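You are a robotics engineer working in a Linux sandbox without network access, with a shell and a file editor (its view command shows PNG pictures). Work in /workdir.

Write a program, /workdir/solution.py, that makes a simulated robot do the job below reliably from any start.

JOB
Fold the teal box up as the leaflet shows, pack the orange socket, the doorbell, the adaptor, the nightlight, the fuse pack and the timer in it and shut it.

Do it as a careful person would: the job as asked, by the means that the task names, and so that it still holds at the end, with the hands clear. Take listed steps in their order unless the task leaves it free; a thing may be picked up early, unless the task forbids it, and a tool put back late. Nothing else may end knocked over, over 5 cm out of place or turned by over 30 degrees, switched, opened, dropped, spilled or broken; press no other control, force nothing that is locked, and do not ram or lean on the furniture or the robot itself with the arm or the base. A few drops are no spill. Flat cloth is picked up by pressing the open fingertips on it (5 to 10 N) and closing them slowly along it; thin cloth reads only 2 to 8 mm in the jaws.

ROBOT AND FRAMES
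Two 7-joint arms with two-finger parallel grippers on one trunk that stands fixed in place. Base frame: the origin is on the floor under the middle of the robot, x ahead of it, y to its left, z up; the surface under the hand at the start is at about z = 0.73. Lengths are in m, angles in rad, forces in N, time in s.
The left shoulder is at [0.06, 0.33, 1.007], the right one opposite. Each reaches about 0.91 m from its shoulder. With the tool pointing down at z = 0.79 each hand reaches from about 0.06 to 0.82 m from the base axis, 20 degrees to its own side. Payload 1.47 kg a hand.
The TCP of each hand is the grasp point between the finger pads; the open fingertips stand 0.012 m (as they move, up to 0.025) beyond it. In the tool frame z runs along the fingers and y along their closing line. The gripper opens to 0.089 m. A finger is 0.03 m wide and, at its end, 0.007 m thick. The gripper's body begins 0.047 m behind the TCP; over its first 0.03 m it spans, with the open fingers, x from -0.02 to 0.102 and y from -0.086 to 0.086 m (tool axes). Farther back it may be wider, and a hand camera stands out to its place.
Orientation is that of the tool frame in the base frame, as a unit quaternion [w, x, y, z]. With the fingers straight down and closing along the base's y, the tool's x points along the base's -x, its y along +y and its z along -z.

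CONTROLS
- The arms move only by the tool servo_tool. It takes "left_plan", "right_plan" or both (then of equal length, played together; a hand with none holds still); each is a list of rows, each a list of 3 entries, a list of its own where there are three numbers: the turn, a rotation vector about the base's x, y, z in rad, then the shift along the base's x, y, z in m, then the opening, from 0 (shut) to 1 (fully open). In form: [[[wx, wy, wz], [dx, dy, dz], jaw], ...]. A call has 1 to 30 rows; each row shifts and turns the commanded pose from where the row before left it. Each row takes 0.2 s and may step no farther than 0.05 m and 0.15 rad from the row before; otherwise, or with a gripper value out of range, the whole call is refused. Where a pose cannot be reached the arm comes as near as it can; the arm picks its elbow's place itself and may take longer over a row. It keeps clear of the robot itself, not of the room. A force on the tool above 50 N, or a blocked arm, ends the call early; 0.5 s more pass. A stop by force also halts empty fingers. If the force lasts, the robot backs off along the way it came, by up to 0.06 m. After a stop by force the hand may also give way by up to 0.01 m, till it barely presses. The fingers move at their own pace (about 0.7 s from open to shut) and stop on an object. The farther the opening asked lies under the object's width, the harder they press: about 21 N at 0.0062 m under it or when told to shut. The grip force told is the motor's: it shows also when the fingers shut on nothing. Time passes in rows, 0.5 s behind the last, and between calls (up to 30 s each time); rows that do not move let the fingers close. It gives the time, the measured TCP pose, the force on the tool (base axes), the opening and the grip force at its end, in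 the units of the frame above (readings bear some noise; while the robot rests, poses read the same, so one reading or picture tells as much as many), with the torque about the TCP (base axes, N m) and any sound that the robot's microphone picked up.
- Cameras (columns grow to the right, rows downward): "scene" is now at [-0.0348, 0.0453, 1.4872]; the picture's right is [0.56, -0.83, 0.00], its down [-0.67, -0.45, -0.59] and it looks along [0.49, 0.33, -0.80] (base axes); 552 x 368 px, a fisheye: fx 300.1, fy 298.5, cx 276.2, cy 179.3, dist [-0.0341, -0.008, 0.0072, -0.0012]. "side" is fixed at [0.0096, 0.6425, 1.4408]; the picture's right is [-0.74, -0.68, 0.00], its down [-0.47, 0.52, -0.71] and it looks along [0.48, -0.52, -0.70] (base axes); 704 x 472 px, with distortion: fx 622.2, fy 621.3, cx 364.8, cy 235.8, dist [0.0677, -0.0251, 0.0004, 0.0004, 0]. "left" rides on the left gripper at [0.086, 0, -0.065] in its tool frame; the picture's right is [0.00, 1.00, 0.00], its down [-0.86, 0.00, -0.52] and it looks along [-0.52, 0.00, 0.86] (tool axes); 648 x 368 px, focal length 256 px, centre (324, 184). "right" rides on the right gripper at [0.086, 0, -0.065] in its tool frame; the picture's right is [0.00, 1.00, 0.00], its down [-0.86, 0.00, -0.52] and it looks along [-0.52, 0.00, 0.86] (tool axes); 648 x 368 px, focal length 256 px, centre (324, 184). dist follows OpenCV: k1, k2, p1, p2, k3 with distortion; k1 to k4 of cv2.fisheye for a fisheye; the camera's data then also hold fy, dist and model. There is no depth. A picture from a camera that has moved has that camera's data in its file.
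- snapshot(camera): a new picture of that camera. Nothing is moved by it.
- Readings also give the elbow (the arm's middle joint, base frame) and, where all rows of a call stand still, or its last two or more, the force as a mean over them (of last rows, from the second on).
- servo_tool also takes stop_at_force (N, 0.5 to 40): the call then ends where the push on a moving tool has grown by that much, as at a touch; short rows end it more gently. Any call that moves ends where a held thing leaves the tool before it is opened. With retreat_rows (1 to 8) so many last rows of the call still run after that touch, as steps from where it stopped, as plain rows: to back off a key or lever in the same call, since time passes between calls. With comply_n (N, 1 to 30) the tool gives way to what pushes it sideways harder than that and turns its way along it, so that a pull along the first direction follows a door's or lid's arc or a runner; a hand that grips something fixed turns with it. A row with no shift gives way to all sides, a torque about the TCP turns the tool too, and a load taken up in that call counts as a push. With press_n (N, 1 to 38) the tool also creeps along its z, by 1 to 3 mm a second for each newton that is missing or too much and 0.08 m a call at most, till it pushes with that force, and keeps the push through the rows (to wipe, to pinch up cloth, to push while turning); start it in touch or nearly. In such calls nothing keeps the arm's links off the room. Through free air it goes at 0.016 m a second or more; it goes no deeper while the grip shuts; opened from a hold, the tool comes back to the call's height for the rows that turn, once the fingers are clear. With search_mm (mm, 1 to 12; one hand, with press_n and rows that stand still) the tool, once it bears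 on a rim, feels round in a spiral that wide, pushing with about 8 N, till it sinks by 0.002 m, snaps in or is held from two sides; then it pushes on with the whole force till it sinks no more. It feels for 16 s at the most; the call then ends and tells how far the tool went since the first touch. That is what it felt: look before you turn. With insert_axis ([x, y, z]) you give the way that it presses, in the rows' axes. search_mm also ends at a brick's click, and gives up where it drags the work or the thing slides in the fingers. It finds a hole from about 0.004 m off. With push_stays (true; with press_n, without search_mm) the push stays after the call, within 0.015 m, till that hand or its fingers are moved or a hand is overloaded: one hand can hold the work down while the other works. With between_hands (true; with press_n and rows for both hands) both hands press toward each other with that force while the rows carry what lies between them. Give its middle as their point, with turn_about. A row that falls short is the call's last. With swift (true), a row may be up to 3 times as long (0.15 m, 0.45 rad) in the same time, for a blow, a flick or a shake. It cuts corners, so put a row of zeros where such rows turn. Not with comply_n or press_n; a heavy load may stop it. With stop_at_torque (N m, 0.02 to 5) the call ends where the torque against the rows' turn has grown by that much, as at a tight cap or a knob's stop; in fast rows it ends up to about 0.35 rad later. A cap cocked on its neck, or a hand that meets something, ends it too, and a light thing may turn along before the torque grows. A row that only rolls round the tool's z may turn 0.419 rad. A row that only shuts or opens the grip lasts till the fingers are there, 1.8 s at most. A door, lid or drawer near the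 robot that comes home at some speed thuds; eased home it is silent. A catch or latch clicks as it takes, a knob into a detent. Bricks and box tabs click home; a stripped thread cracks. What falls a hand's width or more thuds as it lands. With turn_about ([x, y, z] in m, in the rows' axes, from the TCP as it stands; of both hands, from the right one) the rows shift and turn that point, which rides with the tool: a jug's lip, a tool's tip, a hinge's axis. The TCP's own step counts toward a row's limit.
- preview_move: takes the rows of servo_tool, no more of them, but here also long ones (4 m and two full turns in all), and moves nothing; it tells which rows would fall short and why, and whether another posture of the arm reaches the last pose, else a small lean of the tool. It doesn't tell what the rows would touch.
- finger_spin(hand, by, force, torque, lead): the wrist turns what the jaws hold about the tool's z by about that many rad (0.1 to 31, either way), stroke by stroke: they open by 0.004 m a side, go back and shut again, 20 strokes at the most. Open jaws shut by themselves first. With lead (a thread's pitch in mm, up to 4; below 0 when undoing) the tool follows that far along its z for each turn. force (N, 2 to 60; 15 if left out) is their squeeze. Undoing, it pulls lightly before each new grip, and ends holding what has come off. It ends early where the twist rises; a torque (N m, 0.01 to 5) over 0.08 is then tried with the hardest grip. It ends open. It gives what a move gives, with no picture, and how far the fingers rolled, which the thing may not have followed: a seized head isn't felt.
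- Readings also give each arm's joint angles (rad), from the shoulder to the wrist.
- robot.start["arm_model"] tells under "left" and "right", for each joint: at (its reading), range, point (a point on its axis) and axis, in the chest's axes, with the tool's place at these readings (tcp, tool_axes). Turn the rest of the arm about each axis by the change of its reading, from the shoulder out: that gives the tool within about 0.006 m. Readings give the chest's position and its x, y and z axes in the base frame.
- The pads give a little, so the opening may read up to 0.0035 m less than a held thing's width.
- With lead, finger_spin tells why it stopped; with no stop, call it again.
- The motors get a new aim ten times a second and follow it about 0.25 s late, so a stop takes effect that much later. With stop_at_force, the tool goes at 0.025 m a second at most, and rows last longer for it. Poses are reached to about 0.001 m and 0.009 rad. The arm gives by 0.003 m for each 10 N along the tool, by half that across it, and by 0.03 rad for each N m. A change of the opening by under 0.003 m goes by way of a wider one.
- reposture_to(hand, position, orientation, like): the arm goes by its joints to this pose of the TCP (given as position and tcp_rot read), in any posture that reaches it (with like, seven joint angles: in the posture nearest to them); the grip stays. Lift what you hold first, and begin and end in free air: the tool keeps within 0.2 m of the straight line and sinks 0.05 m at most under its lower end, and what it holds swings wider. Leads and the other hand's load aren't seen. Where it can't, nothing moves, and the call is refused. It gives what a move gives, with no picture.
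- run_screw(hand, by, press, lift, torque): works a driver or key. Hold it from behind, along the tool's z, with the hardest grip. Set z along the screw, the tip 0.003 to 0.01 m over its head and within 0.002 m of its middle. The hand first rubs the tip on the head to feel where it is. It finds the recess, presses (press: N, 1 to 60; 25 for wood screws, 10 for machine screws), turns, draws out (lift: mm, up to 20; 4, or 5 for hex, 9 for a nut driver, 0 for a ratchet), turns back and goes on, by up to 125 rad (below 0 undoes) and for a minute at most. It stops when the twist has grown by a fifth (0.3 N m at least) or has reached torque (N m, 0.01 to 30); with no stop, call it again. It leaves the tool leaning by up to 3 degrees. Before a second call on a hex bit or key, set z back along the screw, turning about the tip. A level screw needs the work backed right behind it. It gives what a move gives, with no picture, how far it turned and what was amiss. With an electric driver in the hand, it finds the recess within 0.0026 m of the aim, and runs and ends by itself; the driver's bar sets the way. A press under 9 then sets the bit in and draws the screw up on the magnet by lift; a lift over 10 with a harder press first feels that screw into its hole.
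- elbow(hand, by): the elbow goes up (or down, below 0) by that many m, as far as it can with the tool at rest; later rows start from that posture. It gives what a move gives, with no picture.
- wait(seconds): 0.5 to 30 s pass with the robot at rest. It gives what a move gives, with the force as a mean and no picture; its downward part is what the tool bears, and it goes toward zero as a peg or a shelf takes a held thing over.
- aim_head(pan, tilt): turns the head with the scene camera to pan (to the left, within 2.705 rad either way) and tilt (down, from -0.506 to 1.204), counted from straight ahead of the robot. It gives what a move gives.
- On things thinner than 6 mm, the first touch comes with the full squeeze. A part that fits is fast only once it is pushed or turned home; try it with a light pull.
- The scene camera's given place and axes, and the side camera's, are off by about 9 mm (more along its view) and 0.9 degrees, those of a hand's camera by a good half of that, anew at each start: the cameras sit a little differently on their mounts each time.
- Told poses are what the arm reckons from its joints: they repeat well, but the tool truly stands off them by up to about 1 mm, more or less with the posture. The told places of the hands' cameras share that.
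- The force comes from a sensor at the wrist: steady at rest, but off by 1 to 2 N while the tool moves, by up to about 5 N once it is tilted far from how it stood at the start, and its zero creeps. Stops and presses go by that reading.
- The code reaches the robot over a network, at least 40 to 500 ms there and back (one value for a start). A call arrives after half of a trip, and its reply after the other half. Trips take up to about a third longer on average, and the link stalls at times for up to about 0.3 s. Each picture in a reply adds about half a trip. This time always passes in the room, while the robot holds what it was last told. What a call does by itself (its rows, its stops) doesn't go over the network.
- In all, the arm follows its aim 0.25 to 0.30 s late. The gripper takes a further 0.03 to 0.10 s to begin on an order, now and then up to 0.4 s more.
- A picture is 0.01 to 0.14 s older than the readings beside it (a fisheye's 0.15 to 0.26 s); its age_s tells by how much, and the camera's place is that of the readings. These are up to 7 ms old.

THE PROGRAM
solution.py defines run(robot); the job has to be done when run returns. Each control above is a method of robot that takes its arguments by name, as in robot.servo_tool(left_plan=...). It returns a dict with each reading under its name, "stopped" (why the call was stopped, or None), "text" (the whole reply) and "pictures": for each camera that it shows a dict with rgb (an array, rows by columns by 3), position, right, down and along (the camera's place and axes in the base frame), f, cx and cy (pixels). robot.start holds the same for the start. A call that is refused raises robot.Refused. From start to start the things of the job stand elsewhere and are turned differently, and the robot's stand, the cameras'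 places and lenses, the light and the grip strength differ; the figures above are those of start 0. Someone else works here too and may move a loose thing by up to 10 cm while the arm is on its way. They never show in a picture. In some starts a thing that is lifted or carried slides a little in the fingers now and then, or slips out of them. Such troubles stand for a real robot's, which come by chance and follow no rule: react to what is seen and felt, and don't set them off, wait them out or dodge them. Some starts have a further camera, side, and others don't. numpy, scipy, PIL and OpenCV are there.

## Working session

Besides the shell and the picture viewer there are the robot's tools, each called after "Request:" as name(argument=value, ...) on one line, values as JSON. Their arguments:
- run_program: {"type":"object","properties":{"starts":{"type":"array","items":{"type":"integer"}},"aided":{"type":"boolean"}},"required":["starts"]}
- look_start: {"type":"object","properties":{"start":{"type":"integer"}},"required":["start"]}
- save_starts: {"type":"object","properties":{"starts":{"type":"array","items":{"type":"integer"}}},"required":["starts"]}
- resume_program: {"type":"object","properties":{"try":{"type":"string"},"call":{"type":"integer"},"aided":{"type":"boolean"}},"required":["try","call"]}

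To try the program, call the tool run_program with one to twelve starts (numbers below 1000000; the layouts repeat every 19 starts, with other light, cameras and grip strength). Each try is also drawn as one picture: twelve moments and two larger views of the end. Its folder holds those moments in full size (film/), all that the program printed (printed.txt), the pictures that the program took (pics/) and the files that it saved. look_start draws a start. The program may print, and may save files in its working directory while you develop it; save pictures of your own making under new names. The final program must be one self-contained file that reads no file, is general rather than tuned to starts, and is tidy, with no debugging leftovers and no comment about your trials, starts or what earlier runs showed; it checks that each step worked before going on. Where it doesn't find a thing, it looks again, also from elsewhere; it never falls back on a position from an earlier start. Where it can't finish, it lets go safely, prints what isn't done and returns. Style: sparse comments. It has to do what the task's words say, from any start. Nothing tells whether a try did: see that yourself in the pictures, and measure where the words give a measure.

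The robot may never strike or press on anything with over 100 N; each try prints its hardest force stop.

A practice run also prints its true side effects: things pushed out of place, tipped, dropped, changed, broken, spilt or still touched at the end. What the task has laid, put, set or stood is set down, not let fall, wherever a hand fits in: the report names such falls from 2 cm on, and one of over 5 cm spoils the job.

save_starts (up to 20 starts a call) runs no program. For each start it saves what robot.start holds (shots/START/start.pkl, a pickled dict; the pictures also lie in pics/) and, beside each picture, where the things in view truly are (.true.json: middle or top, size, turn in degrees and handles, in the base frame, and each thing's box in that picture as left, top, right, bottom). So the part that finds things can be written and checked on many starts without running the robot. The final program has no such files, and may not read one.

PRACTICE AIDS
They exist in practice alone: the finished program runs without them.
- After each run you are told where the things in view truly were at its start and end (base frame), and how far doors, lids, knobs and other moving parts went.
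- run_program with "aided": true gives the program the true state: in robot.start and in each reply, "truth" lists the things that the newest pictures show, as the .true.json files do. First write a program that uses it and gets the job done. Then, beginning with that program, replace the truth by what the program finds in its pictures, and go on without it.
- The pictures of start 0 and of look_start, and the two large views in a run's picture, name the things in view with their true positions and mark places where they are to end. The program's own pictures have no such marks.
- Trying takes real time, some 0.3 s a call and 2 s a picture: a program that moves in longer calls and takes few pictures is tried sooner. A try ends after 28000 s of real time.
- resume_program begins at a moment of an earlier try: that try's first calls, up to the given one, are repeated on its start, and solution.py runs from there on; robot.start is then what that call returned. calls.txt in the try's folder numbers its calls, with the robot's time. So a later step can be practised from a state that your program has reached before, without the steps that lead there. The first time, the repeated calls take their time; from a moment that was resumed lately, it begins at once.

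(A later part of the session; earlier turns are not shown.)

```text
truly, at the start (base frame, m): teal box middle [0.525, -0.052, 0.731], turned -143.0 degrees; orange socket middle [0.406, 0.305, 0.74], turned 152.0 degrees; teal box inside top [0.526, -0.054, 0.733], turned -143.0 degrees; doorbell middle [0.426, 0.188, 0.74], turned 75.0 degrees; adaptor middle [0.531, 0.188, 0.74], turned -94.0 degrees; nightlight middle [0.677, 0.277, 0.74], turned 83.0 degrees; fuse pack middle [0.506, 0.318, 0.74], turned -30.0 degrees; timer middle [0.634, 0.158, 0.74], turned -35.0 degrees; teal box front wall middle [0.465, 0.026, 0.731], turned to -0.0 degrees (shut 90.0, open 0.0); teal box wall top middle [0.448, 0.048, 0.731], turned to -0.0 degrees (shut 90.0, open 0.0); teal box right front ear middle [0.372, -0.044, 0.731], turned to -0.0 degrees (shut 90.0, open 0.0); teal box right side middle [0.432, -0.123, 0.731], turned to 0.0 degrees (shut 90.0, open 0.0); teal box inner wall middle [0.431, 0.07, 0.731], turned to -0.0 degrees (shut 90.0, open 0.0); teal box back wall middle [0.585, -0.131, 0.731], turned to -0.0 degrees (shut 90.0, open 0.0); teal box left front ear middle [0.556, 0.098, 0.731], turned to -0.0 degrees (shut 90.0, open 0.0); teal box left side middle [0.617, 0.018, 0.731], turned to 0.0 degrees (shut 90.0, open 0.0)
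truly, at the end (base frame, m): teal box middle [0.371, 0.001, 0.731], turned -91.0 degrees; orange socket middle [0.42, -0.036, 0.743], turned 88.0 degrees; teal box inside top [0.373, 0.001, 0.733], turned -91.0 degrees; doorbell middle [0.328, -0.003, 0.743], turned -91.0 degrees; adaptor middle [0.362, -0.055, 0.743], turned 178.0 degrees; nightlight middle [0.422, 0.047, 0.743], turned 178.0 degrees; fuse pack middle [0.37, -0.004, 0.743], turned 89.0 degrees; timer middle [0.36, 0.048, 0.743], turned -1.0 degrees; teal box left lid wing middle [0.377, 0.089, 0.762], turned to 87.8 degrees (shut 90.0, open 0.0); teal box right lid wing middle [0.373, -0.087, 0.762], turned to 87.7 degrees (shut 90.0, open 0.0); teal box left side middle [0.373, 0.093, 0.756], turned to 89.6 degrees (shut 90.0, open 0.0); teal box right side middle [0.369, -0.091, 0.756], turned to 89.2 degrees (shut 90.0, open 0.0); teal box left back ear middle [0.442, 0.063, 0.756], turned to 91.4 degrees (shut 90.0, open 0.0); teal box left front ear middle [0.302, 0.065, 0.756], turned to 89.6 degrees (shut 90.0, open 0.0); teal box right back ear middle [0.44, -0.065, 0.756], turned to 91.0 degrees (shut 90.0, open 0.0); teal box right front ear middle [0.299, -0.06, 0.756], turned to 89.6 degrees (shut 90.0, open 0.0)
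truly, parts that move: teal box front wall turns from 90 (shut) to 0 (open) degrees: -0 at the start, -0 to 90.6 on the way, 89.4 at the end; teal box wall top turns from 90 (shut) to 0 (open) degrees: -0 at the start, -0 to 97.4 on the way, 86.4 at the end; teal box right front ear turns from 90 (shut) to 0 (open) degrees: -0 at the start, -3.5 to 147.9 on the way, 89.6 at the end; teal box right side turns from 90 (shut) to 0 (open) degrees: 0 at the start, 0 to 137 on the way, 89.2 at the end; teal box inner wall turns from 90 (shut) to 0 (open) degrees: -0 at the start, -0 to 109 on the way, 92.8 at the end; teal box back wall turns from 90 (shut) to 0 (open) degrees: -0 at the start, -0.6 to 90.6 on the way, 88.1 at the end; teal box left front ear turns from 90 (shut) to 0 (open) degrees: -0 at the start, -1.1 to 145.5 on the way, 89.6 at the end; teal box left side turns from 90 (shut) to 0 (open) degrees: 0 at the start, 0 to 135.2 on the way, 89.6 at the end
The box is folded, packed and shut.

start 205: the program ran to its end; ended at 1240 s after 560 calls; force stops 0; side effects: none; picture: runs/076_start205/film.png
truly, at the start (base frame, m): teal box middle [0.343, -0.042, 0.731], turned 170.0 degrees; orange socket middle [0.301, 0.166, 0.743], turned 61.0 degrees; teal box inside top [0.343, -0.043, 0.733], turned 170.0 degrees; doorbell middle [0.36, 0.364, 0.74], turned -77.0 degrees; adaptor middle [0.226, 0.138, 0.74], turned -162.0 degrees; nightlight middle [0.5, 0.165, 0.74], turned -63.0 degrees; fuse pack middle [0.417, 0.244, 0.74], turned -154.0 degrees; timer middle [0.624, 0.219, 0.74], turned 176.0 degrees; teal box left side middle [0.457, -0.061, 0.732], turned to -0.0 degrees (shut 90.0, open 0.0); teal box left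 front ear middle [0.474, 0.038, 0.732], turned to -0.0 degrees (shut 90.0, open 0.0); teal box left back ear middle [0.441, -0.158, 0.731], turned to 0.0 degrees (shut 90.0, open 0.0); teal box front wall middle [0.359, 0.056, 0.732], turned to 0.0 degrees (shut 90.0, open 0.0); box leaflet middle [0.706, -0.06, 0.863], turned -81.0 degrees; teal box wall top middle [0.364, 0.083, 0.732], turned to -0.0 degrees (shut 90.0, open 0.0); teal box back wall middle [0.326, -0.139, 0.731], turned to -0.0 degrees (shut 90.0, open 0.0); teal box inner wall middle [0.368, 0.11, 0.731], turned to -0.0 degrees (shut 90.0, open 0.0)
truly, at the end (base frame, m): teal box middle [0.336, 0.0, 0.731], turned -91.0 degrees; orange socket middle [0.386, -0.034, 0.743], turned 89.0 degrees; teal box inside top [0.337, 0.0, 0.733], turned -91.0 degrees; doorbell middle [0.291, -0.004, 0.743], turned -90.0 degrees; adaptor middle [0.327, -0.052, 0.743], turned 179.0 degrees; nightlight middle [0.387, 0.049, 0.743], turned 179.0 degrees; fuse pack middle [0.337, -0.002, 0.743], turned -91.0 degrees; timer middle [0.326, 0.051, 0.743], turned -1.0 degrees; teal box left lid wing middle [0.341, 0.088, 0.762], turned to 87.8 degrees (shut 90.0, open 0.0); teal box right lid wing middle [0.339, -0.087, 0.762], turned to 87.7 degrees (shut 90.0, open 0.0); teal box left side middle [0.337, 0.092, 0.756], turned to 89.5 degrees (shut 90.0, open 0.0); teal box right side middle [0.335, -0.091, 0.756], turned to 89.2 degrees (shut 90.0, open 0.0); teal box left back ear middle [0.408, 0.064, 0.756], turned to 89.4 degrees (shut 90.0, open 0.0); teal box right back ear middle [0.406, -0.065, 0.756], turned to 89.5 degrees (shut 90.0, open 0.0); teal box left front ear middle [0.266, 0.064, 0.756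], turned to 89.6 degrees (shut 90.0, open 0.0); teal box right front ear middle [0.264, -0.061, 0.756], turned to 89.6 degrees (shut 90.0, open 0.0)
truly, parts that move: teal box left side turns from 90 (shut) to 0 (open) degrees: -0 at the start, -0 to 134.7 on the way, 89.5 at the end; teal box left front ear turns from 90 (shut) to 0 (open) degrees: -0 at the start, -0.6 to 145.8 on the way, 89.6 at the end; teal box left back ear turns from 90 (shut) to 0 (open) degrees: 0 at the start, -0.6 to 160 on the way, 89.4 at the end; teal box front wall turns from 90 (shut) to 0 (open) degrees: 0 at the start, 0 to 90.8 on the way, 89.4 at the end; teal box wall top turns from 90 (shut) to 0 (open) degrees: -0 at the start, -0 to 97.7 on the way, 83.7 at the end; teal box back wall turns from 90 (shut) to 0 (open) degrees: -0 at the start, -0.4 to 90.5 on the way, 87.4 at the end; teal box inner wall turns from 90 (shut) to 0 (open) degrees: -0 at the start, -0 to 108.4 on the way, 95.4 at the end; teal box left lid wing turns from 90 (shut) to 0 (open) degrees: 0 at the start, 0 to 107.9 on the way, 87.8 at the end
The box is folded, packed and shut.

start 207: the program ran to its end; ended at 1086 s after 491 calls; force stops 0; side effects: none; picture: runs/076_start207/film.png
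truly, at the start (base frame, m): teal box middle [0.386, -0.214, 0.731], turned 171.0 degrees; orange socket middle [0.26, -0.008, 0.74], turned 7.0 degrees; teal box inside top [0.386, -0.216, 0.733], turned 171.0 degrees; doorbell middle [0.46, 0.031, 0.74], turned 75.0 degrees; adaptor middle [0.487, 0.135, 0.74], turned 49.0 degrees; nightlight middle [0.575, -0.054, 0.74], turned -81.0 degrees; fuse pack middle [0.525, 0.246, 0.74], turned -121.0 degrees; timer middle [0.327, 0.145, 0.74], turned 136.0 degrees; teal box front wall middle [0.402, -0.117, 0.731], turned to -0.0 degrees (shut 90.0, open 0.0); teal box wall top middle [0.406, -0.089, 0.731], turned to -0.0 degrees (shut 90.0, open 0.0); teal box left front ear middle [0.517, -0.134, 0.731], turned to -0.0 degrees (shut 90.0, open 0.0); teal box inner wall middle [0.41, -0.062, 0.731], turned to -0.0 degrees (shut 90.0, open 0.0); teal box left side middle [0.501, -0.233, 0.731], turned to 0.0 degrees (shut 90.0, open 0.0); teal box right front ear middle [0.287, -0.098, 0.731], turned to -0.0 degrees (shut 90.0, open 0.0); teal box right side middle [0.272, -0.196, 0.731], turned to 0.0 degrees (shut 90.0, open 0.0); teal box back wall middle [0.371, -0.312, 0.731], turned to -0.0 degrees (shut 90.0, open 0.0)
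truly, at the end (base frame, m): teal box middle [0.377, 0.001, 0.731], turned -90.0 degrees; orange socket middle [0.427, -0.034, 0.743], turned -91.0 degrees; teal box inside top [0.379, 0.001, 0.733], turned -90.0 degrees; doorbell middle [0.336, -0.002, 0.743], turned -90.0 degrees; adaptor middle [0.369, -0.051, 0.743], turned 180.0 degrees; nightlight middle [0.428, 0.054, 0.743], turned 178.0 degrees; fuse pack middle [0.379, -0.001, 0.743], turned 90.0 degrees; timer middle [0.367, 0.054, 0.743], turned -1.0 degrees; teal box left lid wing middle [0.382, 0.089, 0.762], turned to 87.8 degrees (shut 90.0, open 0.0); teal box right lid wing middle [0.38, -0.086, 0.762], turned to 87.7 degrees (shut 90.0, open 0.0); teal box left side middle [0.378, 0.093, 0.756], turned to 89.5 degrees (shut 90.0, open 0.0); teal box right side middle [0.377, -0.091, 0.756], turned to 89.2 degrees (shut 90.0, open 0.0); teal box left back ear middle [0.448, 0.065, 0.756], turned to 91.0 degrees (shut 90.0, open 0.0); teal box right back ear middle [0.447, -0.064, 0.756], turned to 90.4 degrees (shut 90.0, open 0.0); teal box right front ear middle [0.306, -0.061, 0.756], turned to 89.6 degrees (shut 90.0, open 0.0); teal box left front ear middle [0.307, 0.064, 0.756], turned to 89.6 degrees (shut 90.0, open 0.0)
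truly, parts that move: teal box front wall turns from 90 (shut) to 0 (open) degrees: -0 at the start, -0 to 90.7 on the way, 89.4 at the end; teal box wall top turns from 90 (shut) to 0 (open) degrees: -0 at the start, -0 to 97.4 on the way, 84.3 at the end; teal box left front ear turns from 90 (shut) to 0 (open) degrees: -0 at the start, -2.1 to 145.3 on the way, 89.6 at the end; teal box inner wall turns from 90 (shut) to 0 (open) degrees: -0 at the start, -0 to 109.1 on the way, 94.8 at the end; teal box left side turns from 90 (shut) to 0 (open) degrees: 0 at the start, 0 to 136.1 on the way, 89.5 at the end; teal box right front ear turns from 90 (shut) to 0 (open) degrees: -0 at the start, -3.2 to 144.1 on the way, 89.6 at the end; teal box right side turns from 90 (shut) to 0 (open) degrees: 0 at the start, 0 to 136.8 on the way, 89.2 at the end; teal box back wall turns from 90 (shut) to 0 (open) degrees: -0 at the start, -0.4 to 90.4 on the way, 87.9 at the end
The box is folded, packed and shut.
```

```bash
cd /workdir; cmp solution.py tmp/final076.py && echo same; ls runs/076_start255 runs/076_start255/film; tail -30 runs/076_start255/calls.txt; cat runs/076_start255/printed.txt; ls runs/076_start196/film; wc -l dev/*.py solution.py
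```

```text
same
runs/076_start255:
calls.txt
film
film.png
pics
printed.txt
solution.py

runs/076_start255/film:
00_0s.png
01_47s.png
02_73s.png
03_111s.png
04_162s.png
05_203s.png
06_314s.png
07_391s.png
08_569s.png
09_784s.png
10_871s.png
11_1010s.png
421 944.5 s snapshot
422 951.2 s servo_tool
423 952.4 s elbow
424 956.1 s servo_tool
425 959.1 s servo_tool
426 960.5 s reposture_to
427 964.0 s servo_tool
428 970.6 s servo_tool
429 972.5 s servo_tool
430 975.8 s servo_tool
431 977.3 s servo_tool
432 978.8 s servo_tool
433 980.6 s servo_tool
434 982.4 s servo_tool
435 983.9 s servo_tool
436 985.8 s servo_tool
437 986.9 s servo_tool
438 990.5 s servo_tool
439 992.1 s elbow
440 995.7 s servo_tool
441 997.1 s elbow
442 999.2 s servo_tool
443 1000.2 s elbow
444 1002.1 s servo_tool
445 1003.4 s servo_tool
446 1004.7 s servo_tool
447 1006.5 s servo_tool
448 1007.6 s servo_tool
449 1008.9 s servo_tool
450 1010.0 s servo_tool
Trouble while trying to tuck the flap in: the left hand cannot reach its place
Stopped: the left hand cannot reach its place. Not done: tuck the flap in
00_0s.png
01_46s.png
02_81s.png
03_118s.png
04_171s.png
05_241s.png
06_355s.png
07_506s.png
08_736s.png
09_861s.png
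10_1007s.png
11_1121s.png
    14 dev/cam.py
   272 dev/core.py
   180 dev/dbg.py
    14 dev/e1.py
    11 dev/e2.py
     4 dev/ed.py
   454 dev/fold.py
    21 dev/ghost.py
   366 dev/items.py
    92 dev/lib0.py
   188 dev/lid.py
   139 dev/lid_old.py
    41 dev/main.py
   196 dev/s1.py
   302 dev/see.py
    23 dev/show.py
    50 dev/table.py
   151 dev/things.py
    21 dev/v.py
   253 dev/work.py
  1889 solution.py
  4681 total
```

```bash
cd /workdir; cat dev/core.py; cat dev/main.py
```

```text
import re
from collections import namedtuple
from contextlib import suppress
from functools import cached_property, partial
from itertools import product

import cv2
import numpy as np
from scipy.linalg import block_diag
from scipy.ndimage import binary_fill_holes, gaussian_filter, label, map_coordinates, maximum_filter1d
from scipy.optimize import least_squares
from scipy.spatial import KDTree
from scipy.spatial.transform import Rotation

HANDS = ('left', 'right')
SIDE = {'left': 1, 'right': -1}
FULL_GAP = 88.8
TABLE = 0.73
CARD, UPPER_LAYER = 3, 24

Pose = namedtuple('Pose', 'p axes gap')


class Failed(Exception):
    pass


class Slipped(Failed):
    pass


def sin(a):
    return np.sin(np.radians(a))


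def cos(a):
    return np.cos(np.radians(a))


def turn(x=0., y=0., z=0.):
    return Rotation.from_rotvec(np.radians([x, y, z])).as_matrix()


def aim(az, lean_x=0., lean_y=0.):
    """Axes of a hand that points down, its camera at azimuth az, its wrist leaning along x and y."""
    return turn(-lean_y, lean_x) @ turn(z=az) @ np.diag([1., -1., -1.])


def tip_depth(gap):
    """How far the fingertips stand beyond the TCP, in mm."""
    return np.sqrt(55 ** 2 - (gap / 2 - 8.9) ** 2) - 30


class Frame:
    """A frame whose own coordinates are in mm."""

    def __init__(self, origin, axes):
        self.origin, self.axes = np.array(origin, float), axes

    @classmethod
    def on_table(cls, x, y, yaw):
        return cls((x, y, TABLE), turn(z=yaw))

    @property
    def yaw(self):
        return np.degrees(np.arctan2(self.axes[1, 0], self.axes[0, 0]))

    def point(self, p):
        return self.origin + np.asarray(p, float) @ self.axes.T / 1000

    def local(self, p):
        return (np.asarray(p) - self.origin) @ self.axes * 1000

    def sub(self, p, axes=np.eye(3)):
        return Frame(self.point(p), self.axes @ axes)

    def carried(self, old, new):
        """This frame after it has ridden with another from `old` to `new`."""
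        return new.sub(old.local(self.origin), old.axes.T @ self.axes)

    def swung(self, p, axes):
        """This frame, turned about its point p."""
        return self.sub(p, axes).sub(-np.asarray(p, float))

    def pose(self, p, axes, gap=0., at=(0, 0, 0), grip=False):
        """The pose that has the point `at` of the hand, counted from the middle of its fingertips, at p."""
        axes = self.axes @ axes
        off = np.array([at[0], at[1], at[2] + tip_depth(gap)]) / 1000
        return Pose(self.point(p) - axes @ off, axes, 0. if grip else gap)


def raised(pose, by):
    return pose._replace(p=pose.p + (0, 0, by / 1000))


def drawn_back(pose, by):
    return pose._replace(p=pose.p - pose.axes[:, 2] * by / 1000)


def drawn_in(pose, by):
    return pose._replace(p=pose.p - (by / 1000, 0, 0))


def wrist_of(hand, pose):
    """The wrist's place, counted from the shoulder."""
    return pose.p - 0.247 * pose.axes[:, 2] - (0.06, 0.33 * SIDE[hand], 1.007)


def within_reach(hand, pose):
    wrist = wrist_of(hand, pose)
    axial, radial = wrist @ pose.axes[:, 2], np.linalg.norm(np.cross(wrist, pose.axes[:, 2]))
    twist = angles_of(hand, pose)[0] - np.degrees(np.arctan2(wrist[1], wrist[0]))
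    return np.hypot(axial, radial - 0.076) < 0.63 and np.linalg.norm(wrist) > 0.24 and abs(twist) < 150


def clearance(pose, points):
    """Roughly how far the nearest of the points is from the hand, in mm."""
    x, y, z = Frame(pose.p, pose.axes).local(points).T
    behind = tip_depth(pose.gap) - z
    finger = pose.gap / 2 + 7 + 0.44 * np.maximum(behind, 0)
    parts = ((0, 16, finger, 0, 71), (0, 30, 60 + pose.gap / 3, 66, 130), (55, 52, 40, 68, 120), (0, 50, 50, 120, 320))
    return min(np.maximum.reduce([abs(x - middle) - deep, abs(y) - wide, start - behind, behind - end]).min()
               for middle, deep, wide, start, end in parts)


def angles_of(hand, pose, twist=0.):
    """Inverse of aim, with the azimuth on the turn that is nearest to this twist of the wrist."""
    up = -pose.axes[:, 2]
    flat = np.hypot(up[0], up[1])
    lean = up[:2] / max(flat, 1e-9) * np.degrees(np.arctan2(flat, up[2]))
    x = turn(-lean[1], lean[0]).T @ pose.axes[:, 0]
    wrist = wrist_of(hand, pose)
    middle = np.degrees(np.arctan2(wrist[1], wrist[0])) + twist
    az = (np.degrees(np.arctan2(x[1], x[0])) - middle + 180) % 360 - 180 + middle
    return np.array([az, *lean])


class Arms:
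    def __init__(self, robot):
        self.robot, self.state, self.clicks = robot, robot.start, 0
        self.at, self.held = {}, {}
        for hand in HANDS:
            self.at[hand] = self.measured(hand)

    def call(self, control, **arguments):
        try:
            reply = getattr(self.robot, control)(**arguments)
        except self.robot.Refused as refusal:
            raise Failed(f'a call was refused: {refusal}') from None
        self.clicks += ' '.join(re.findall(r'heard: (.*)', reply['text'])).count('click')
        if control != 'snapshot':
            self.state = reply
        return reply

    def measured(self, hand):
        w, x, y, z = self.state[hand + '_tcp_rot']
        gap = self.at[hand].gap if hand in self.at else min(self.gap(hand), FULL_GAP)
        return Pose(np.array(self.state[hand + '_position']), Rotation.from_quat([x, y, z, w]).as_matrix(), gap)

    def gap(self, hand):
        return self.state[hand + '_finger_gap'] * 1000

    def force(self, hand):
        return np.array(self.state[hand + '_ft_force'])

    def shifted(self, hand, by=(0, 0, 0), gap=None):
        now = self.at[hand]
        return Pose(now.p + np.asarray(by) / 1000, now.axes, now.gap if gap is None else gap)

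    def spread(self, ways, step):
        """The poses of each row. Ways of equal length keep in step."""
        legs = {}
        for hand, way in ways.items():
            way = [way] if isinstance(way, Pose) else list(way)
            ends = [self.at[hand]] + way
            twist = SIDE[hand] * np.degrees(self.state[hand + '_joint angles'][6]) / 2
            turns = [angles_of(hand, self.at[hand], twist)] + [angles_of(hand, pose) for pose in way]
            legs[hand] = [(a.p, b.p, s, t, b.gap) for a, b, s, t in zip(ends, ends[1:], turns, turns[1:])]
        counts = {hand: [int(np.ceil(max(1, np.linalg.norm(q - p) * 1000 / step,
                                         (abs(t[0] - s[0]) + np.linalg.norm((t - s)[1:])) / 8.1) - 1e-6))
                         for p, q, s, t, _ in leg] for hand, leg in legs.items()}
        if len({len(c) for c in counts.values()}) == 1:
            counts = dict.fromkeys(counts, np.max(list(counts.values()), axis=0))
        return {hand: [Pose(p + (q - p) * k / n, aim(*(s + (t - s) * k / n)), gap)
                       for (p, q, s, t, gap), n in zip(leg, counts[hand]) for k in range(1, n + 1)]
                for hand, leg in legs.items()}

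    def rows(self, hand, poses):
        return [[Rotation.from_matrix(b.axes @ a.axes.T).as_rotvec().tolist(), (b.p - a.p).tolist(),
                 float(np.clip(b.gap / FULL_GAP, 0, 1))] for a, b in zip([self.at[hand]] + poses, poses)]

    def raise_elbow(self, hand):
        """Rolling a hand drags its elbow aside, till in the end a joint runs out."""
        _, pitch, swivel = np.degrees(self.state[hand + '_joint angles'][:3])
        if abs(swivel) > 20 and abs(pitch) > 8:
            self.call('elbow', hand=hand, by=0.3)

    def swing(self, hand, pose, like):
        """Goes by the joints to a posture like this one, on ways where rows would flip the wrist over."""
        turned = np.roll(Rotation.from_matrix(pose.axes).as_quat(), 1)
        with suppress(Failed):
            self.call('reposture_to', hand=hand, position=pose.p.tolist(), orientation=turned.tolist(),
                      like=np.radians(like).tolist())
        self.at[hand] = self.measured(hand)

    def move(self, step=40., rest=1, in_air=False, **options):
        """Follows the ways given as left= and right=. Tells whether a touch ended the move."""
        ways = {hand: options.pop(hand) for hand in HANDS if hand in options}
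        todo = self.spread(ways, step)
        length = max(map(len, todo.values())) + rest
        todo = {hand: poses + poses[-1:] * (length - len(poses)) for hand, poses in todo.items()}
        hitches, count = 0, 15 if in_air else 30
        while any(todo.values()):
            self.call('servo_tool', **{hand + '_plan': self.rows(hand, poses[:count]) for hand, poses in todo.items()},
                      **options)
            text, stopped = self.state['text'], self.state['stopped']
            row = re.search(r'stopped in row (\d+)', text)
            done = int(row.group(1)) if stopped and row else count
            for hand, poses in todo.items():
                self.at[hand] = poses[:done][-1]
                if stopped or hand + ' hand out of reach' in text:
                    self.at[hand] = self.measured(hand)
            self.mind_holds()
            if stopped and 'held thing' in text and hitches < 12:
                hitches += 1
                todo = self.spread({hand: poses[max(done - 2, 0):] or poses[-1:] for hand, poses in todo.items()}, 48)
                length = max(map(len, todo.values()))
                todo = {hand: poses + poses[-1:] * (length - len(poses)) for hand, poses in todo.items()}
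                continue
            if stopped and 'stop_at_force' in options and 'as much as was asked' in text:
                return True
            if stopped:
                raise Failed('a move was stopped: ' + str(stopped))
            for hand, poses in todo.items():
                if np.linalg.norm(self.at[hand].p - poses[:count][-1].p) > 0.004:
                    raise Failed(f'the {hand} hand cannot reach its place')
            todo = {hand: poses[count:] for hand, poses in todo.items()}
            for hand in todo if in_air else ():
                self.raise_elbow(hand)
        return False

    def grasps(self, hand, least, most):
        """Whether the shut jaws hold something of such a width. If so, notes that and where it was taken."""
        if least < self.gap(hand) < most:
            self.held[hand] = self.at[hand]._replace(gap=self.gap(hand))
        return hand in self.held

    def mind_holds(self):
        for hand, taken in list(self.held.items()):
            if self.at[hand].gap or self.gap(hand) < taken.gap / 2:
                del self.held[hand]
                if not self.at[hand].gap:
                    raise Slipped(f'the {hand} hand has lost its hold')

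    def both(self, way, **options):
        """Moves both hands; `way` gives each its way from its side, 1 for the left and -1 for the right."""
        return self.move(left=way(1), right=way(-1), **options)

    def travel(self, **ways):
        """A move through free air, after which the hands' places are reckoned anew."""
        self.move(rest=2, in_air=True, **ways)
        self.at.update({hand: self.measured(hand) for hand in ways})

    def lifted(self, hand, height):
        """The pose straight above the present one with the TCP at least that high over the table."""
        return raised(self.at[hand], max(0, height - (self.at[hand].p[2] - TABLE) * 1000))

    def jaws(self, rest=2, **gaps):
        self.move(rest=rest, **{hand: self.shifted(hand, gap=gap) for hand, gap in gaps.items()})

    def wait(self, seconds):
        self.call('wait', seconds=seconds)


STEPS = (('look over the table', Job.survey, Job.surveyed),
         ('clear a space', clear_space, space_cleared),
         ('slide the blank there', slide_blank, blank_placed),
         ('lift the side walls', lift_sides, partial(sides_stand, usual=18, least=11)),
         ('fold the side walls up', fold_sides, partial(sides_stand, usual=81, least=68)),
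         *((f'fold the {end} ear on the {side} side in', partial(fold_ear, su=su, sv=sv), partial(ear_in, su=su, sv=sv))
           for end, sv in (('front', 1), ('back', -1)) for side, su in (('far', 1), ('near', -1))),
         ('fold and lock the front wall', fold_front, front_locked),
         ('fold the back wall up', fold_back, back_up),
         ('fold the wings of the lid', fold_wings, wings_in),
         ('fold the flap', fold_flap, flap_in),
         ('turn the box', turn_box, box_turned),
         ('pack the things', pack_all, all_packed),
         ('lower the lid', lower_lid, partial(lid_beyond, least=135)),
         ('tuck the flap in', tuck_flap, partial(lid_beyond, least=177.5)))


def carry_out(job, name, act, check):
    for attempt in range(4):
        try:
            act(job)
        except Failed as trouble:
            print(f'Trouble while trying to {name}: {trouble}')
            job.let_go()
        if check(job):
            return
    raise Failed(f'four attempts to {name} have failed')


def run(robot):
    job = Job(robot)
    for done, step in enumerate(STEPS):
        try:
            carry_out(job, *step)
        except Exception as trouble:
            job.let_go()
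            print(f'Stopped: {trouble}. Not done: ' + ', '.join(name for name, *_ in STEPS[done:]))
            return
    print('The box is folded, packed and shut.')
```

```bash
cd /workdir; cat dev/work.py; sed -n '/^def turn_box/,$p' dev/fold.py
```

```text
def over(x, y, height, az):
    return Pose(np.array([x, y, TABLE + height / 1000]), aim(az), 0.)


class Job(Arms):
    """The arms, and what is known of the cameras, the table, the box and the things."""

    def __init__(self, robot):
        super().__init__(robot)
        self.mounts, self.card, self.table, self.looks_left = Mounts(), None, None, 60
        self.things, self.places, self.fallen, self.packed = dict(THINGS), {}, set(), []

    @property
    def box(self):
        return self.card.box

    def view(self, hand):
        return View(hand, self.call('snapshot', camera=hand)['pictures'][hand], self.mounts.values)

    def travel(self, **ways):
        """Bends the ways round the leaflet."""
        def bent(hand, way):
            setbacks = maximum_filter1d([0, *map(self.table.setback, way[:-1]), 0], 3)
            return [*map(drawn_in, [self.at[hand]] + way, setbacks), way[-1]]
        if self.table:
            step = 22 if any(hand in self.held for hand in ways) else 36
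            ways = {hand: bent(hand, way) for hand, way in self.spread(ways, step).items()}
        super().travel(**ways)

    def views_from(self, **ways):
        self.travel(**ways)
        return [self.view(hand) for hand in ways]

    def view_over(self, x, y, height, az):
        """The left hand's view from about this place; none if it can't get there."""
        pose = over(x, y, height, az)._replace(gap=FULL_GAP)
        pose = drawn_in(pose, self.table.setback(pose))
        return self.views_from(left=[self.lifted('left', min(height, 200)), pose]) if within_reach('left', pose) else []

    def survey(self):
        """Finds the blank, calibrates the cameras on it, and finds the table's bounds and the things."""
        views = self.views_from(left=over(0.40, 0.22, 270, -170), right=over(0.40, -0.17, 270, 179))
        views += self.views_from(left=over(0.50, 0.22, 290, 0), right=over(0.50, -0.17, 290, 0))
        for attempt in range(3):
            card = Card(Frame.on_table(0.45, -0.1, 0)).searched(views, 170, 180).searched(views, 24, 6)
            x, y = np.clip(card.box.origin[:2] - (0.03, 0), (0.36, -0.22), (0.48, 0.05))
            views += self.views_from(left=over(x, y + 0.12, 170 + 30 * attempt, 80),
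                                     right=over(x, y - 0.2, 170 + 30 * attempt, -80))
            mounts = Mounts()
            self.card = card.fitted(views, mounts=mounts, reaches=(14, 8, 4, 2))
            if self.card.share_seen(views, 500) > 0.6:
                break
        else:
            raise Failed('the flat box was not found')
        views += self.views_from(**{hand: Frame.on_table(x, y, 0).pose((0, 125 * s, 115), aim(-90 * s, 0, 38 * s))
                                    for hand, s in SIDE.items()})
        self.mounts = Mounts(mounts.values)
        self.card = self.card.fitted(views, mounts=self.mounts, reaches=(4, 3, 2))
        self.table = Table(views, self.card)
        for name in THINGS:
            if not self.spot(name, views):
                self.search(name)

    def surveyed(self):
        return len(self.places) == len(THINGS)

    def in_tray(self, point, margin=0):
        u, v, _ = self.box.local(point)
        return self.card.angles['front'] > 45 and abs(u) < 90 + margin and abs(v) < 72 + margin

    def through_wall(self, points):
        u, v, _ = self.box.local(points).T
        return max(abs(u).max() - 90, v.max() - 66) > 2.5

    def way_to(self, pose, height):
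        """A way for the left hand, at least that high. It enters and leaves the tray clear of the lid."""
        def gate(like, level):
            return like._replace(p=np.append(self.box.point((185, 20, 0))[:2], level.p[2]))
        inside = self.in_tray(self.at['left'].p)
        start = self.lifted('left', max(height, 100 * inside))
        if inside == self.in_tray(pose.p):
            return [start, pose]
        return [start, gate(start, start), pose] if inside else [start, gate(pose, start), gate(pose, pose), pose]

    def room_around(self, name, points):
        """How far each point is from the nearest of the other things, seen from above."""
        return np.min([self.things[other].beside(frame, points) for other, frame in self.places.items() if other != name], 0)

    def sighting(self, name, thing, view, allowed):
        """A thing may lie on the card or on others; in the tray it is partly hidden by the walls."""
        merit, frame = thing.find(view, allowed)
        inside = frame and self.in_tray(frame.origin)
        if not (inside or frame and name in self.fallen):
            return merit, frame
        back, found = view.eye.origin - frame.point((0, 0, thing.height)), [(0., None)]
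        for level in (CARD * inside, UPPER_LAYER):
            merit, place = thing.near(view, frame.origin + back / back[2] * level / 1000)
            if place and not (inside and self.through_wall(place.point(thing.rim))):
                borne = self.room_around(name, place.origin) < 5
                found.append((merit + 0.15 * inside - 0.15 * (borne != (level > CARD)), place))
        return likeliest(found)

    def on_table(self, points):
        x, y = points[..., 0], points[..., 1]
        return (x > self.table.edge - 0.03) & ((x < self.table.foot(y)) | (y > self.table.leaflet[0, 1] - 0.05))

    def unclaimed(self, name, view, points):
        """Whether no other thing of the same tint shows at these points."""
        eye, free = view.eye.origin, np.ones(points.shape[:-1], bool)
        for other, frame in self.places.items():
            thing = self.things[other]
            for z in (0, 0.5, 1) if other != name and thing.tint == THINGS[name].tint else ():
                level = frame.origin[2] + z * thing.height / 1000
                met = eye + (points - eye) * (level - eye[2]) / (points[..., 2:] - eye[2])
                free &= thing.beside(frame, met) > 2
        return free

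    def spot(self, name, views, close=False):
        """Looks for the thing in these views, if `close` only around its last place, and notes where it is."""
        def allowed(points):
            return self.on_table(points) & (not close or np.linalg.norm(points - last.origin, axis=-1) < 0.15)

        def alone(points):
            return allowed(points) & self.unclaimed(name, views[0], points)
        last, fallen, thing = self.places.get(name), name in self.fallen, THINGS[name]
        merit, frame = likeliest(self.sighting(name, thing, view, allowed) for view in views)
        if fallen and close and merit < 0.83:
            plain = self.sighting(name, thing.face_down(), views[0], alone)
            if plain[0] > merit and alone(plain[1].point([(0, 0, thing.height)])).all():
                thing, (merit, frame) = thing.face_down(), plain
        if merit > 0.6 and last:
            stayed = np.linalg.norm(frame.origin - last.origin) < 0.008 and abs(cos(frame.yaw - last.yaw)) > cos(8)
            crowded = self.room_around(name, frame.point(thing.rim)).min() < 5
            merit += 0.2 if stayed and self.things[name].flat else 0.06 * crowded
        if merit < 0.83:
            return False
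        self.things[name], self.places[name] = thing, frame
        return True

    def spot_toppled(self, name, views, seemed_flat):
        """Finds where the thing's tint shows from all sides, and fits the thing there in any pose."""
        thing, corner = THINGS[name], Frame.on_table(*self.places[name].origin[:2] - 0.16, 0).sub((0, 0, -4))
        grid = corner.point(np.moveaxis(np.mgrid[:81, :81, :27], 0, -1) * 4)
        votes = np.array([view.silhouette(thing.tint, grid) * self.unclaimed(name, view, grid)
                          * (self.card.hits(view.eye.origin, grid.reshape(-1, 3)) > 1).reshape(grid.shape[:-1])
                          for view in views])
        mass = gaussian_filter((votes.min(0) > -0.5) * votes.sum(0) ** 2 * self.on_table(grid), 3)
        seed = np.unravel_index(mass.argmax(), mass.shape)
        cell, axes, share = thing.posed(votes, unit(np.array([view.eye.origin for view in views]) - grid[seed]), seed)
        if share > 0.05 and not (seemed_flat and abs(axes[2, 2]) > 0.8):
            self.things[name], self.places[name] = thing.upright_block(corner.point(cell * 4), axes)
        return seemed_flat or share > 0.05

    def neighbours(self, name):
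        """The thing itself and the loose things close to it, with their distances."""
        apart = {other: np.linalg.norm(frame.origin - self.places[name].origin) for other, frame in self.places.items()}
        return {other: distance for other, distance in apart.items() if distance < 0.085 and other not in self.packed}

    def spot_close(self, name, view):
        """Looks around the thing's last place; what lies beside it may have moved too."""
        for other in self.neighbours(name):
            if other != name:
                self.spot(other, [view])
        return self.spot(name, [view], close=True)

    def search(self, name):
        for place in ((0.45, 0.3, 220, -140), (0.45, 0.1, 250, -170), (0.5, 0.3, 250, 0), (0.45, 0.4, 200, 80),
                      (0.42, 0.1, 250, -90), (0.6, 0.35, 320, 0), (0.56, 0.1, 320, -60), (0.38, 0.05, 220, 80)):
            if any(self.spot(name, [view]) for view in self.view_over(*place)):
                return
        raise Failed(f'the {name} was not found')

    def look_again(self, name):
        """Looks down on the thing's last place, if it has fallen from several sides, and then everywhere."""
        fallen, views, seen = name in self.fallen, [], []
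        self.looks_left -= 1
        if self.looks_left < 0:
            raise Failed(f'the {name} is lost time and again')
        self.move(left=self.lifted('left', 100), step=15, rest=0)
        for height in (150, 175)[:1 + fallen]:
            last, az = self.places[name].origin[:2], angles_of('left', self.at['left'])[0]
            for turned in (0, 80, 160)[:1 + 2 * fallen]:
                for view in self.view_over(*last, height, az - np.copysign(turned, az + 20)):
                    views.append(view)
                    seen.append(self.spot_close(name, view))
            if len(seen) > fallen and all(seen):
                return
            if len(views) > 1 and self.spot_toppled(name, views, any(seen)):
                if height > 150 or np.linalg.norm(self.places[name].origin[:2] - last) < 0.06:
                    return
        self.search(name)

    def settle(self, card):
        self.places.update({name: self.places[name].carried(self.box, card.box) for name in self.packed})
        self.card = card

    def measure(self, scans, loose=(), states=(), views=None):
        """Fits the box to pictures from both hands, as it last was and in each of the `states`, and keeps the best.
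        `scans` gives the angles that some panels may stand at; the `loose` ones may have moved a little."""
        def best(cards):
            return max(cards, key=lambda card: card.merit(views))
        views = views or [self.view(hand) for hand in HANDS]
        guesses, fits = [self.card.bent(state) for state in states] + [self.card], []
        for span, swing in ((0, 0), (24, 6), (120, 60)):
            found = [card.searched(views, span, swing).searched(views, 16, 4) if span else card for card in guesses]
            box = best(card.fitted(views, reaches=(10, 5)) for card in found).box
            fits.append(best(Card(box, card.angles).refined(views, scans, loose) for card in guesses))
            if fits[-1].share_seen(views) > 0.6:
                break
        card = best(fits)
        if card.angles['back'] and card.share_seen(views) < 0.8:
            card = best([card, card.lid_searched(views).refined(views, scans, loose)])
        if card.share_seen(views) < 0.45:
            raise Failed('the box was lost from sight')
        bent = [name for name in PANELS if card.angles[name] and name not in ('top', 'inner')]
        self.settle(card.fitted(views, bent, self.mounts if card.share_seen(views) > 0.6 else None, (3, 2)))
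        return self.card.angles

    def look(self, poses, scans, loose=(), states=()):
        """Takes the hands up and apart to these poses, and measures the box from there, or else from higher up."""
        def measured_from(up):
            ways = {}
            for hand, pose in poses.items():
                above, pose = self.lifted(hand, 130), raised(pose, up)
                ways[hand] = [above, above._replace(p=np.append(pose.p[:2], max(pose.p[2], above.p[2]))), pose]
            self.travel(**ways)
            return self.measure(scans, loose, states)
        for up in (0, 60):
            with suppress(Failed):
                return measured_from(up)
        return measured_from(120)

    def put_back(self, hand):
        """Lets go of what the hand holds where it was taken."""
        taken = self.held[hand]
        pose, is_card = taken._replace(gap=0.), taken.gap < 15
        if not is_card:
            self.travel(left=self.way_to(raised(pose, 65), 70))
        self.move(**{hand: pose}, stop_at_force=8 if is_card else 5)
        self.jaws(**{hand: taken.gap + 6})

    def let_go(self):
        """Sets down what is held, and takes the hands up."""
        for hand in HANDS[::-1]:
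            with suppress(Failed):
                if hand in self.held:
                    self.put_back(hand)
            with suppress(Failed):
                self.jaws(**{hand: min(self.gap(hand) + 8, FULL_GAP)})
                self.move(**{hand: drawn_back(self.at[hand], 45)}, step=10)
                self.move(**{hand: self.lifted(hand, 180)}, step=20)
def turn_box(job):
    """Carries the box by its front wall to where that wall faces the robot."""
    box, goal = job.box, packing_place(job.table)
    job.travel(right=over(0.35, -0.44, 270, -90))
    take_front(job, -30)
    way = [Frame(box.origin + k * (goal.origin - box.origin) + (0, 0, 0.004), turn(z=box.yaw + k * (goal.yaw - box.yaw)))
           for k in np.linspace(0, 1, 16)]
    job.move(left=[front_grip(frame, lean=-30) for frame in way + [goal]], step=15)
    job.settle(Card(goal, job.card.angles))
    leave_front(job, -30)


def look_across(job, scans, states=()):
    return job.look({hand: job.box.pose((170 * s, 0, 180), aim(90 - 90 * s), FULL_GAP) for s, hand in HAND.items()},
                    scans, ['back', 'lid'], states)


def box_turned(job):
    look_across(job, {})
    return stands_at(job, packing_place(job.table))


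def all_packed(job):
    look_across(job, {})
    return len(job.packed) == len(THINGS)


def lower_lid(job):
    """Each hand pushes a wing beyond square and, with the lid's edge in its fork, leads it into the tray."""
    def fork(su, lid_angle, wing=99, off=0, up=0):
        lid = lid_frame(box, min(89, back + (lid_angle - first) * 0.8), lid_angle)
        axes = aim(90 - su * np.interp(lid_angle, [51, 110], [125, 120]), 18 * su,
                   np.interp(lid_angle, [51, 110, 160], [-23, 0, 8]))
        gap = np.interp(lid_angle, [51, 65, 80, 125, 145, 162], [39, 32, 30, 31, 38, 40])
        gap += np.interp(lid_angle - first, [0, 14], [12, 0]) + off / 2
        p = wing_frame(lid, su, wing).point((su * (87 + np.interp(lid_angle, [145, 162], [24, 14])), -1.5, 100))
        return box.pose(box.local(p) + (su * off, 0, up), axes, gap, at=(-16, -su * gap / 2, 0))
    if job.box.origin[0] < packing_place(job.table).origin[0] - 0.03:
        turn_box(job)
        look_across(job, {})
    box, back = job.box, job.card.angles['back']
    first = back + job.card.angles['lid']
    job.travel(**{hand: [fork(s, first, 55, 40, 110), fork(s, first, 55, 40)] for s, hand in HAND.items()})
    job.both(lambda s: [fork(s, first, wing) for wing in np.linspace(55, 99, 8)], step=8, rest=2)
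    job.both(lambda s: [fork(s, angle) for angle in np.linspace(first, 126, 21)[1:]], rest=2)
    if job.both(lambda s: [fork(s, angle) for angle in range(129, 163, 3)], stop_at_force=8):
        job.both(lambda s: [fork(s, angle) for angle in range(130, 79, -5)] + [fork(s, 80, 55), fork(s, 80, 55, 40)], step=15)
        raise Failed('a wing does not go into the tray')
    job.wait(20)
    job.both(lambda s: [fork(s, 162, off=6, up=up) for up in (0, 8, 16)] + [fork(s, 162, off=30, up=70)], step=8)


def lid_turn(job):
    """How far the lid has come round from lying flat; at 180 degrees it is shut."""
    return job.card.angles['back'] + job.card.angles['lid']


def lid_beyond(job, least):
    states = [{'back': back, 'lid': lid, 'flap': flap, **dict.fromkeys(WINGS, wing)}
              for back, lid, flap, wing in ((45, 20, 61, 56), (90, 63, 61, 88), (88, 91, 88, 88))]
    look_across(job, {'lid': range(0, 96, 5)}, states)
    return lid_turn(job) > least


def tuck_flap(job):
    """The right hand holds the lid ajar and backs the box, the left bends the flap in and presses the lid down."""
    def brace(ajar, off=0):
        top, foot = box.local(lid_frame(box, 90, 180 - ajar).point((0, -1.5, 68))), np.array([0, -75.5 - off, 28])
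        d = top - foot
        return box.pose((top + foot) / 2, aim(180, 0, -np.degrees(np.arctan2(d[2], d[1]))), min(np.linalg.norm(d), FULL_GAP))

    def tuck(ajar, angle, off=0):
        flap = flap_frame(lid_frame(box, 90, 180 - ajar), angle)
        axes = aim(90, 20, np.interp(angle, [60, 100], [35, 18]))
        return box.pose(box.local(flap.point((0, -1.5 - off, 19))), axes, at=(-16, 0, 0))

    def top(z, u=0):
        return box.pose((u, 48, z), aim(90))
    if lid_turn(job) < 135:
        lower_lid(job)
        if not lid_beyond(job, 135):
            raise Failed('the lid does not stay down')
    box, ajar = job.box, np.clip(182 - lid_turn(job), 14, 22)
    if lid_turn(job) < 170:
        above = brace(30, 6)
        job.travel(left=box.pose((40, 110, 190), aim(90, 20, 30)),
                   right=[above._replace(p=above.p + (0, -0.05, 0.13)), raised(above, 50)])
        job.swing('left', job.at['left'], (112, -50, -57, 160, -73, 54, -57))
        job.move(right=[above, brace(ajar + 5, 3), brace(ajar + 2), brace(ajar)], step=8)
        job.move(left=[tuck(ajar, 60, 25)] + [tuck(ajar, angle) for angle in range(60, 133, 4)], step=15, rest=3)
        lower = np.linspace(ajar, 14, 5)[1:]
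        job.move(left=[tuck(angle, 132) for angle in lower], right=[brace(angle) for angle in lower], rest=2)
        away = tuck(14, 112)._replace(p=tuck(14, 112).p + box.axes @ (0, 0.025, 0.008))
        job.move(left=[tuck(14, angle) for angle in range(120, 87, -8)] + [away, raised(away, 50)], step=10)
    job.move(left=[top(130), top(98)])
    if job.move(left=top(52), stop_at_force=10) and box.local(job.at['left'].p)[2] - tip_depth(0) > 60:
        raise Failed('the flap does not go in')
    job.wait(30)
    job.move(left=[top(57), top(120), top(140, 130)], step=12,
             right=[job.shifted('right', box.axes @ by) for by in ((0, -12, 12), (0, -30, 100), (-130, -30, 120))])
```

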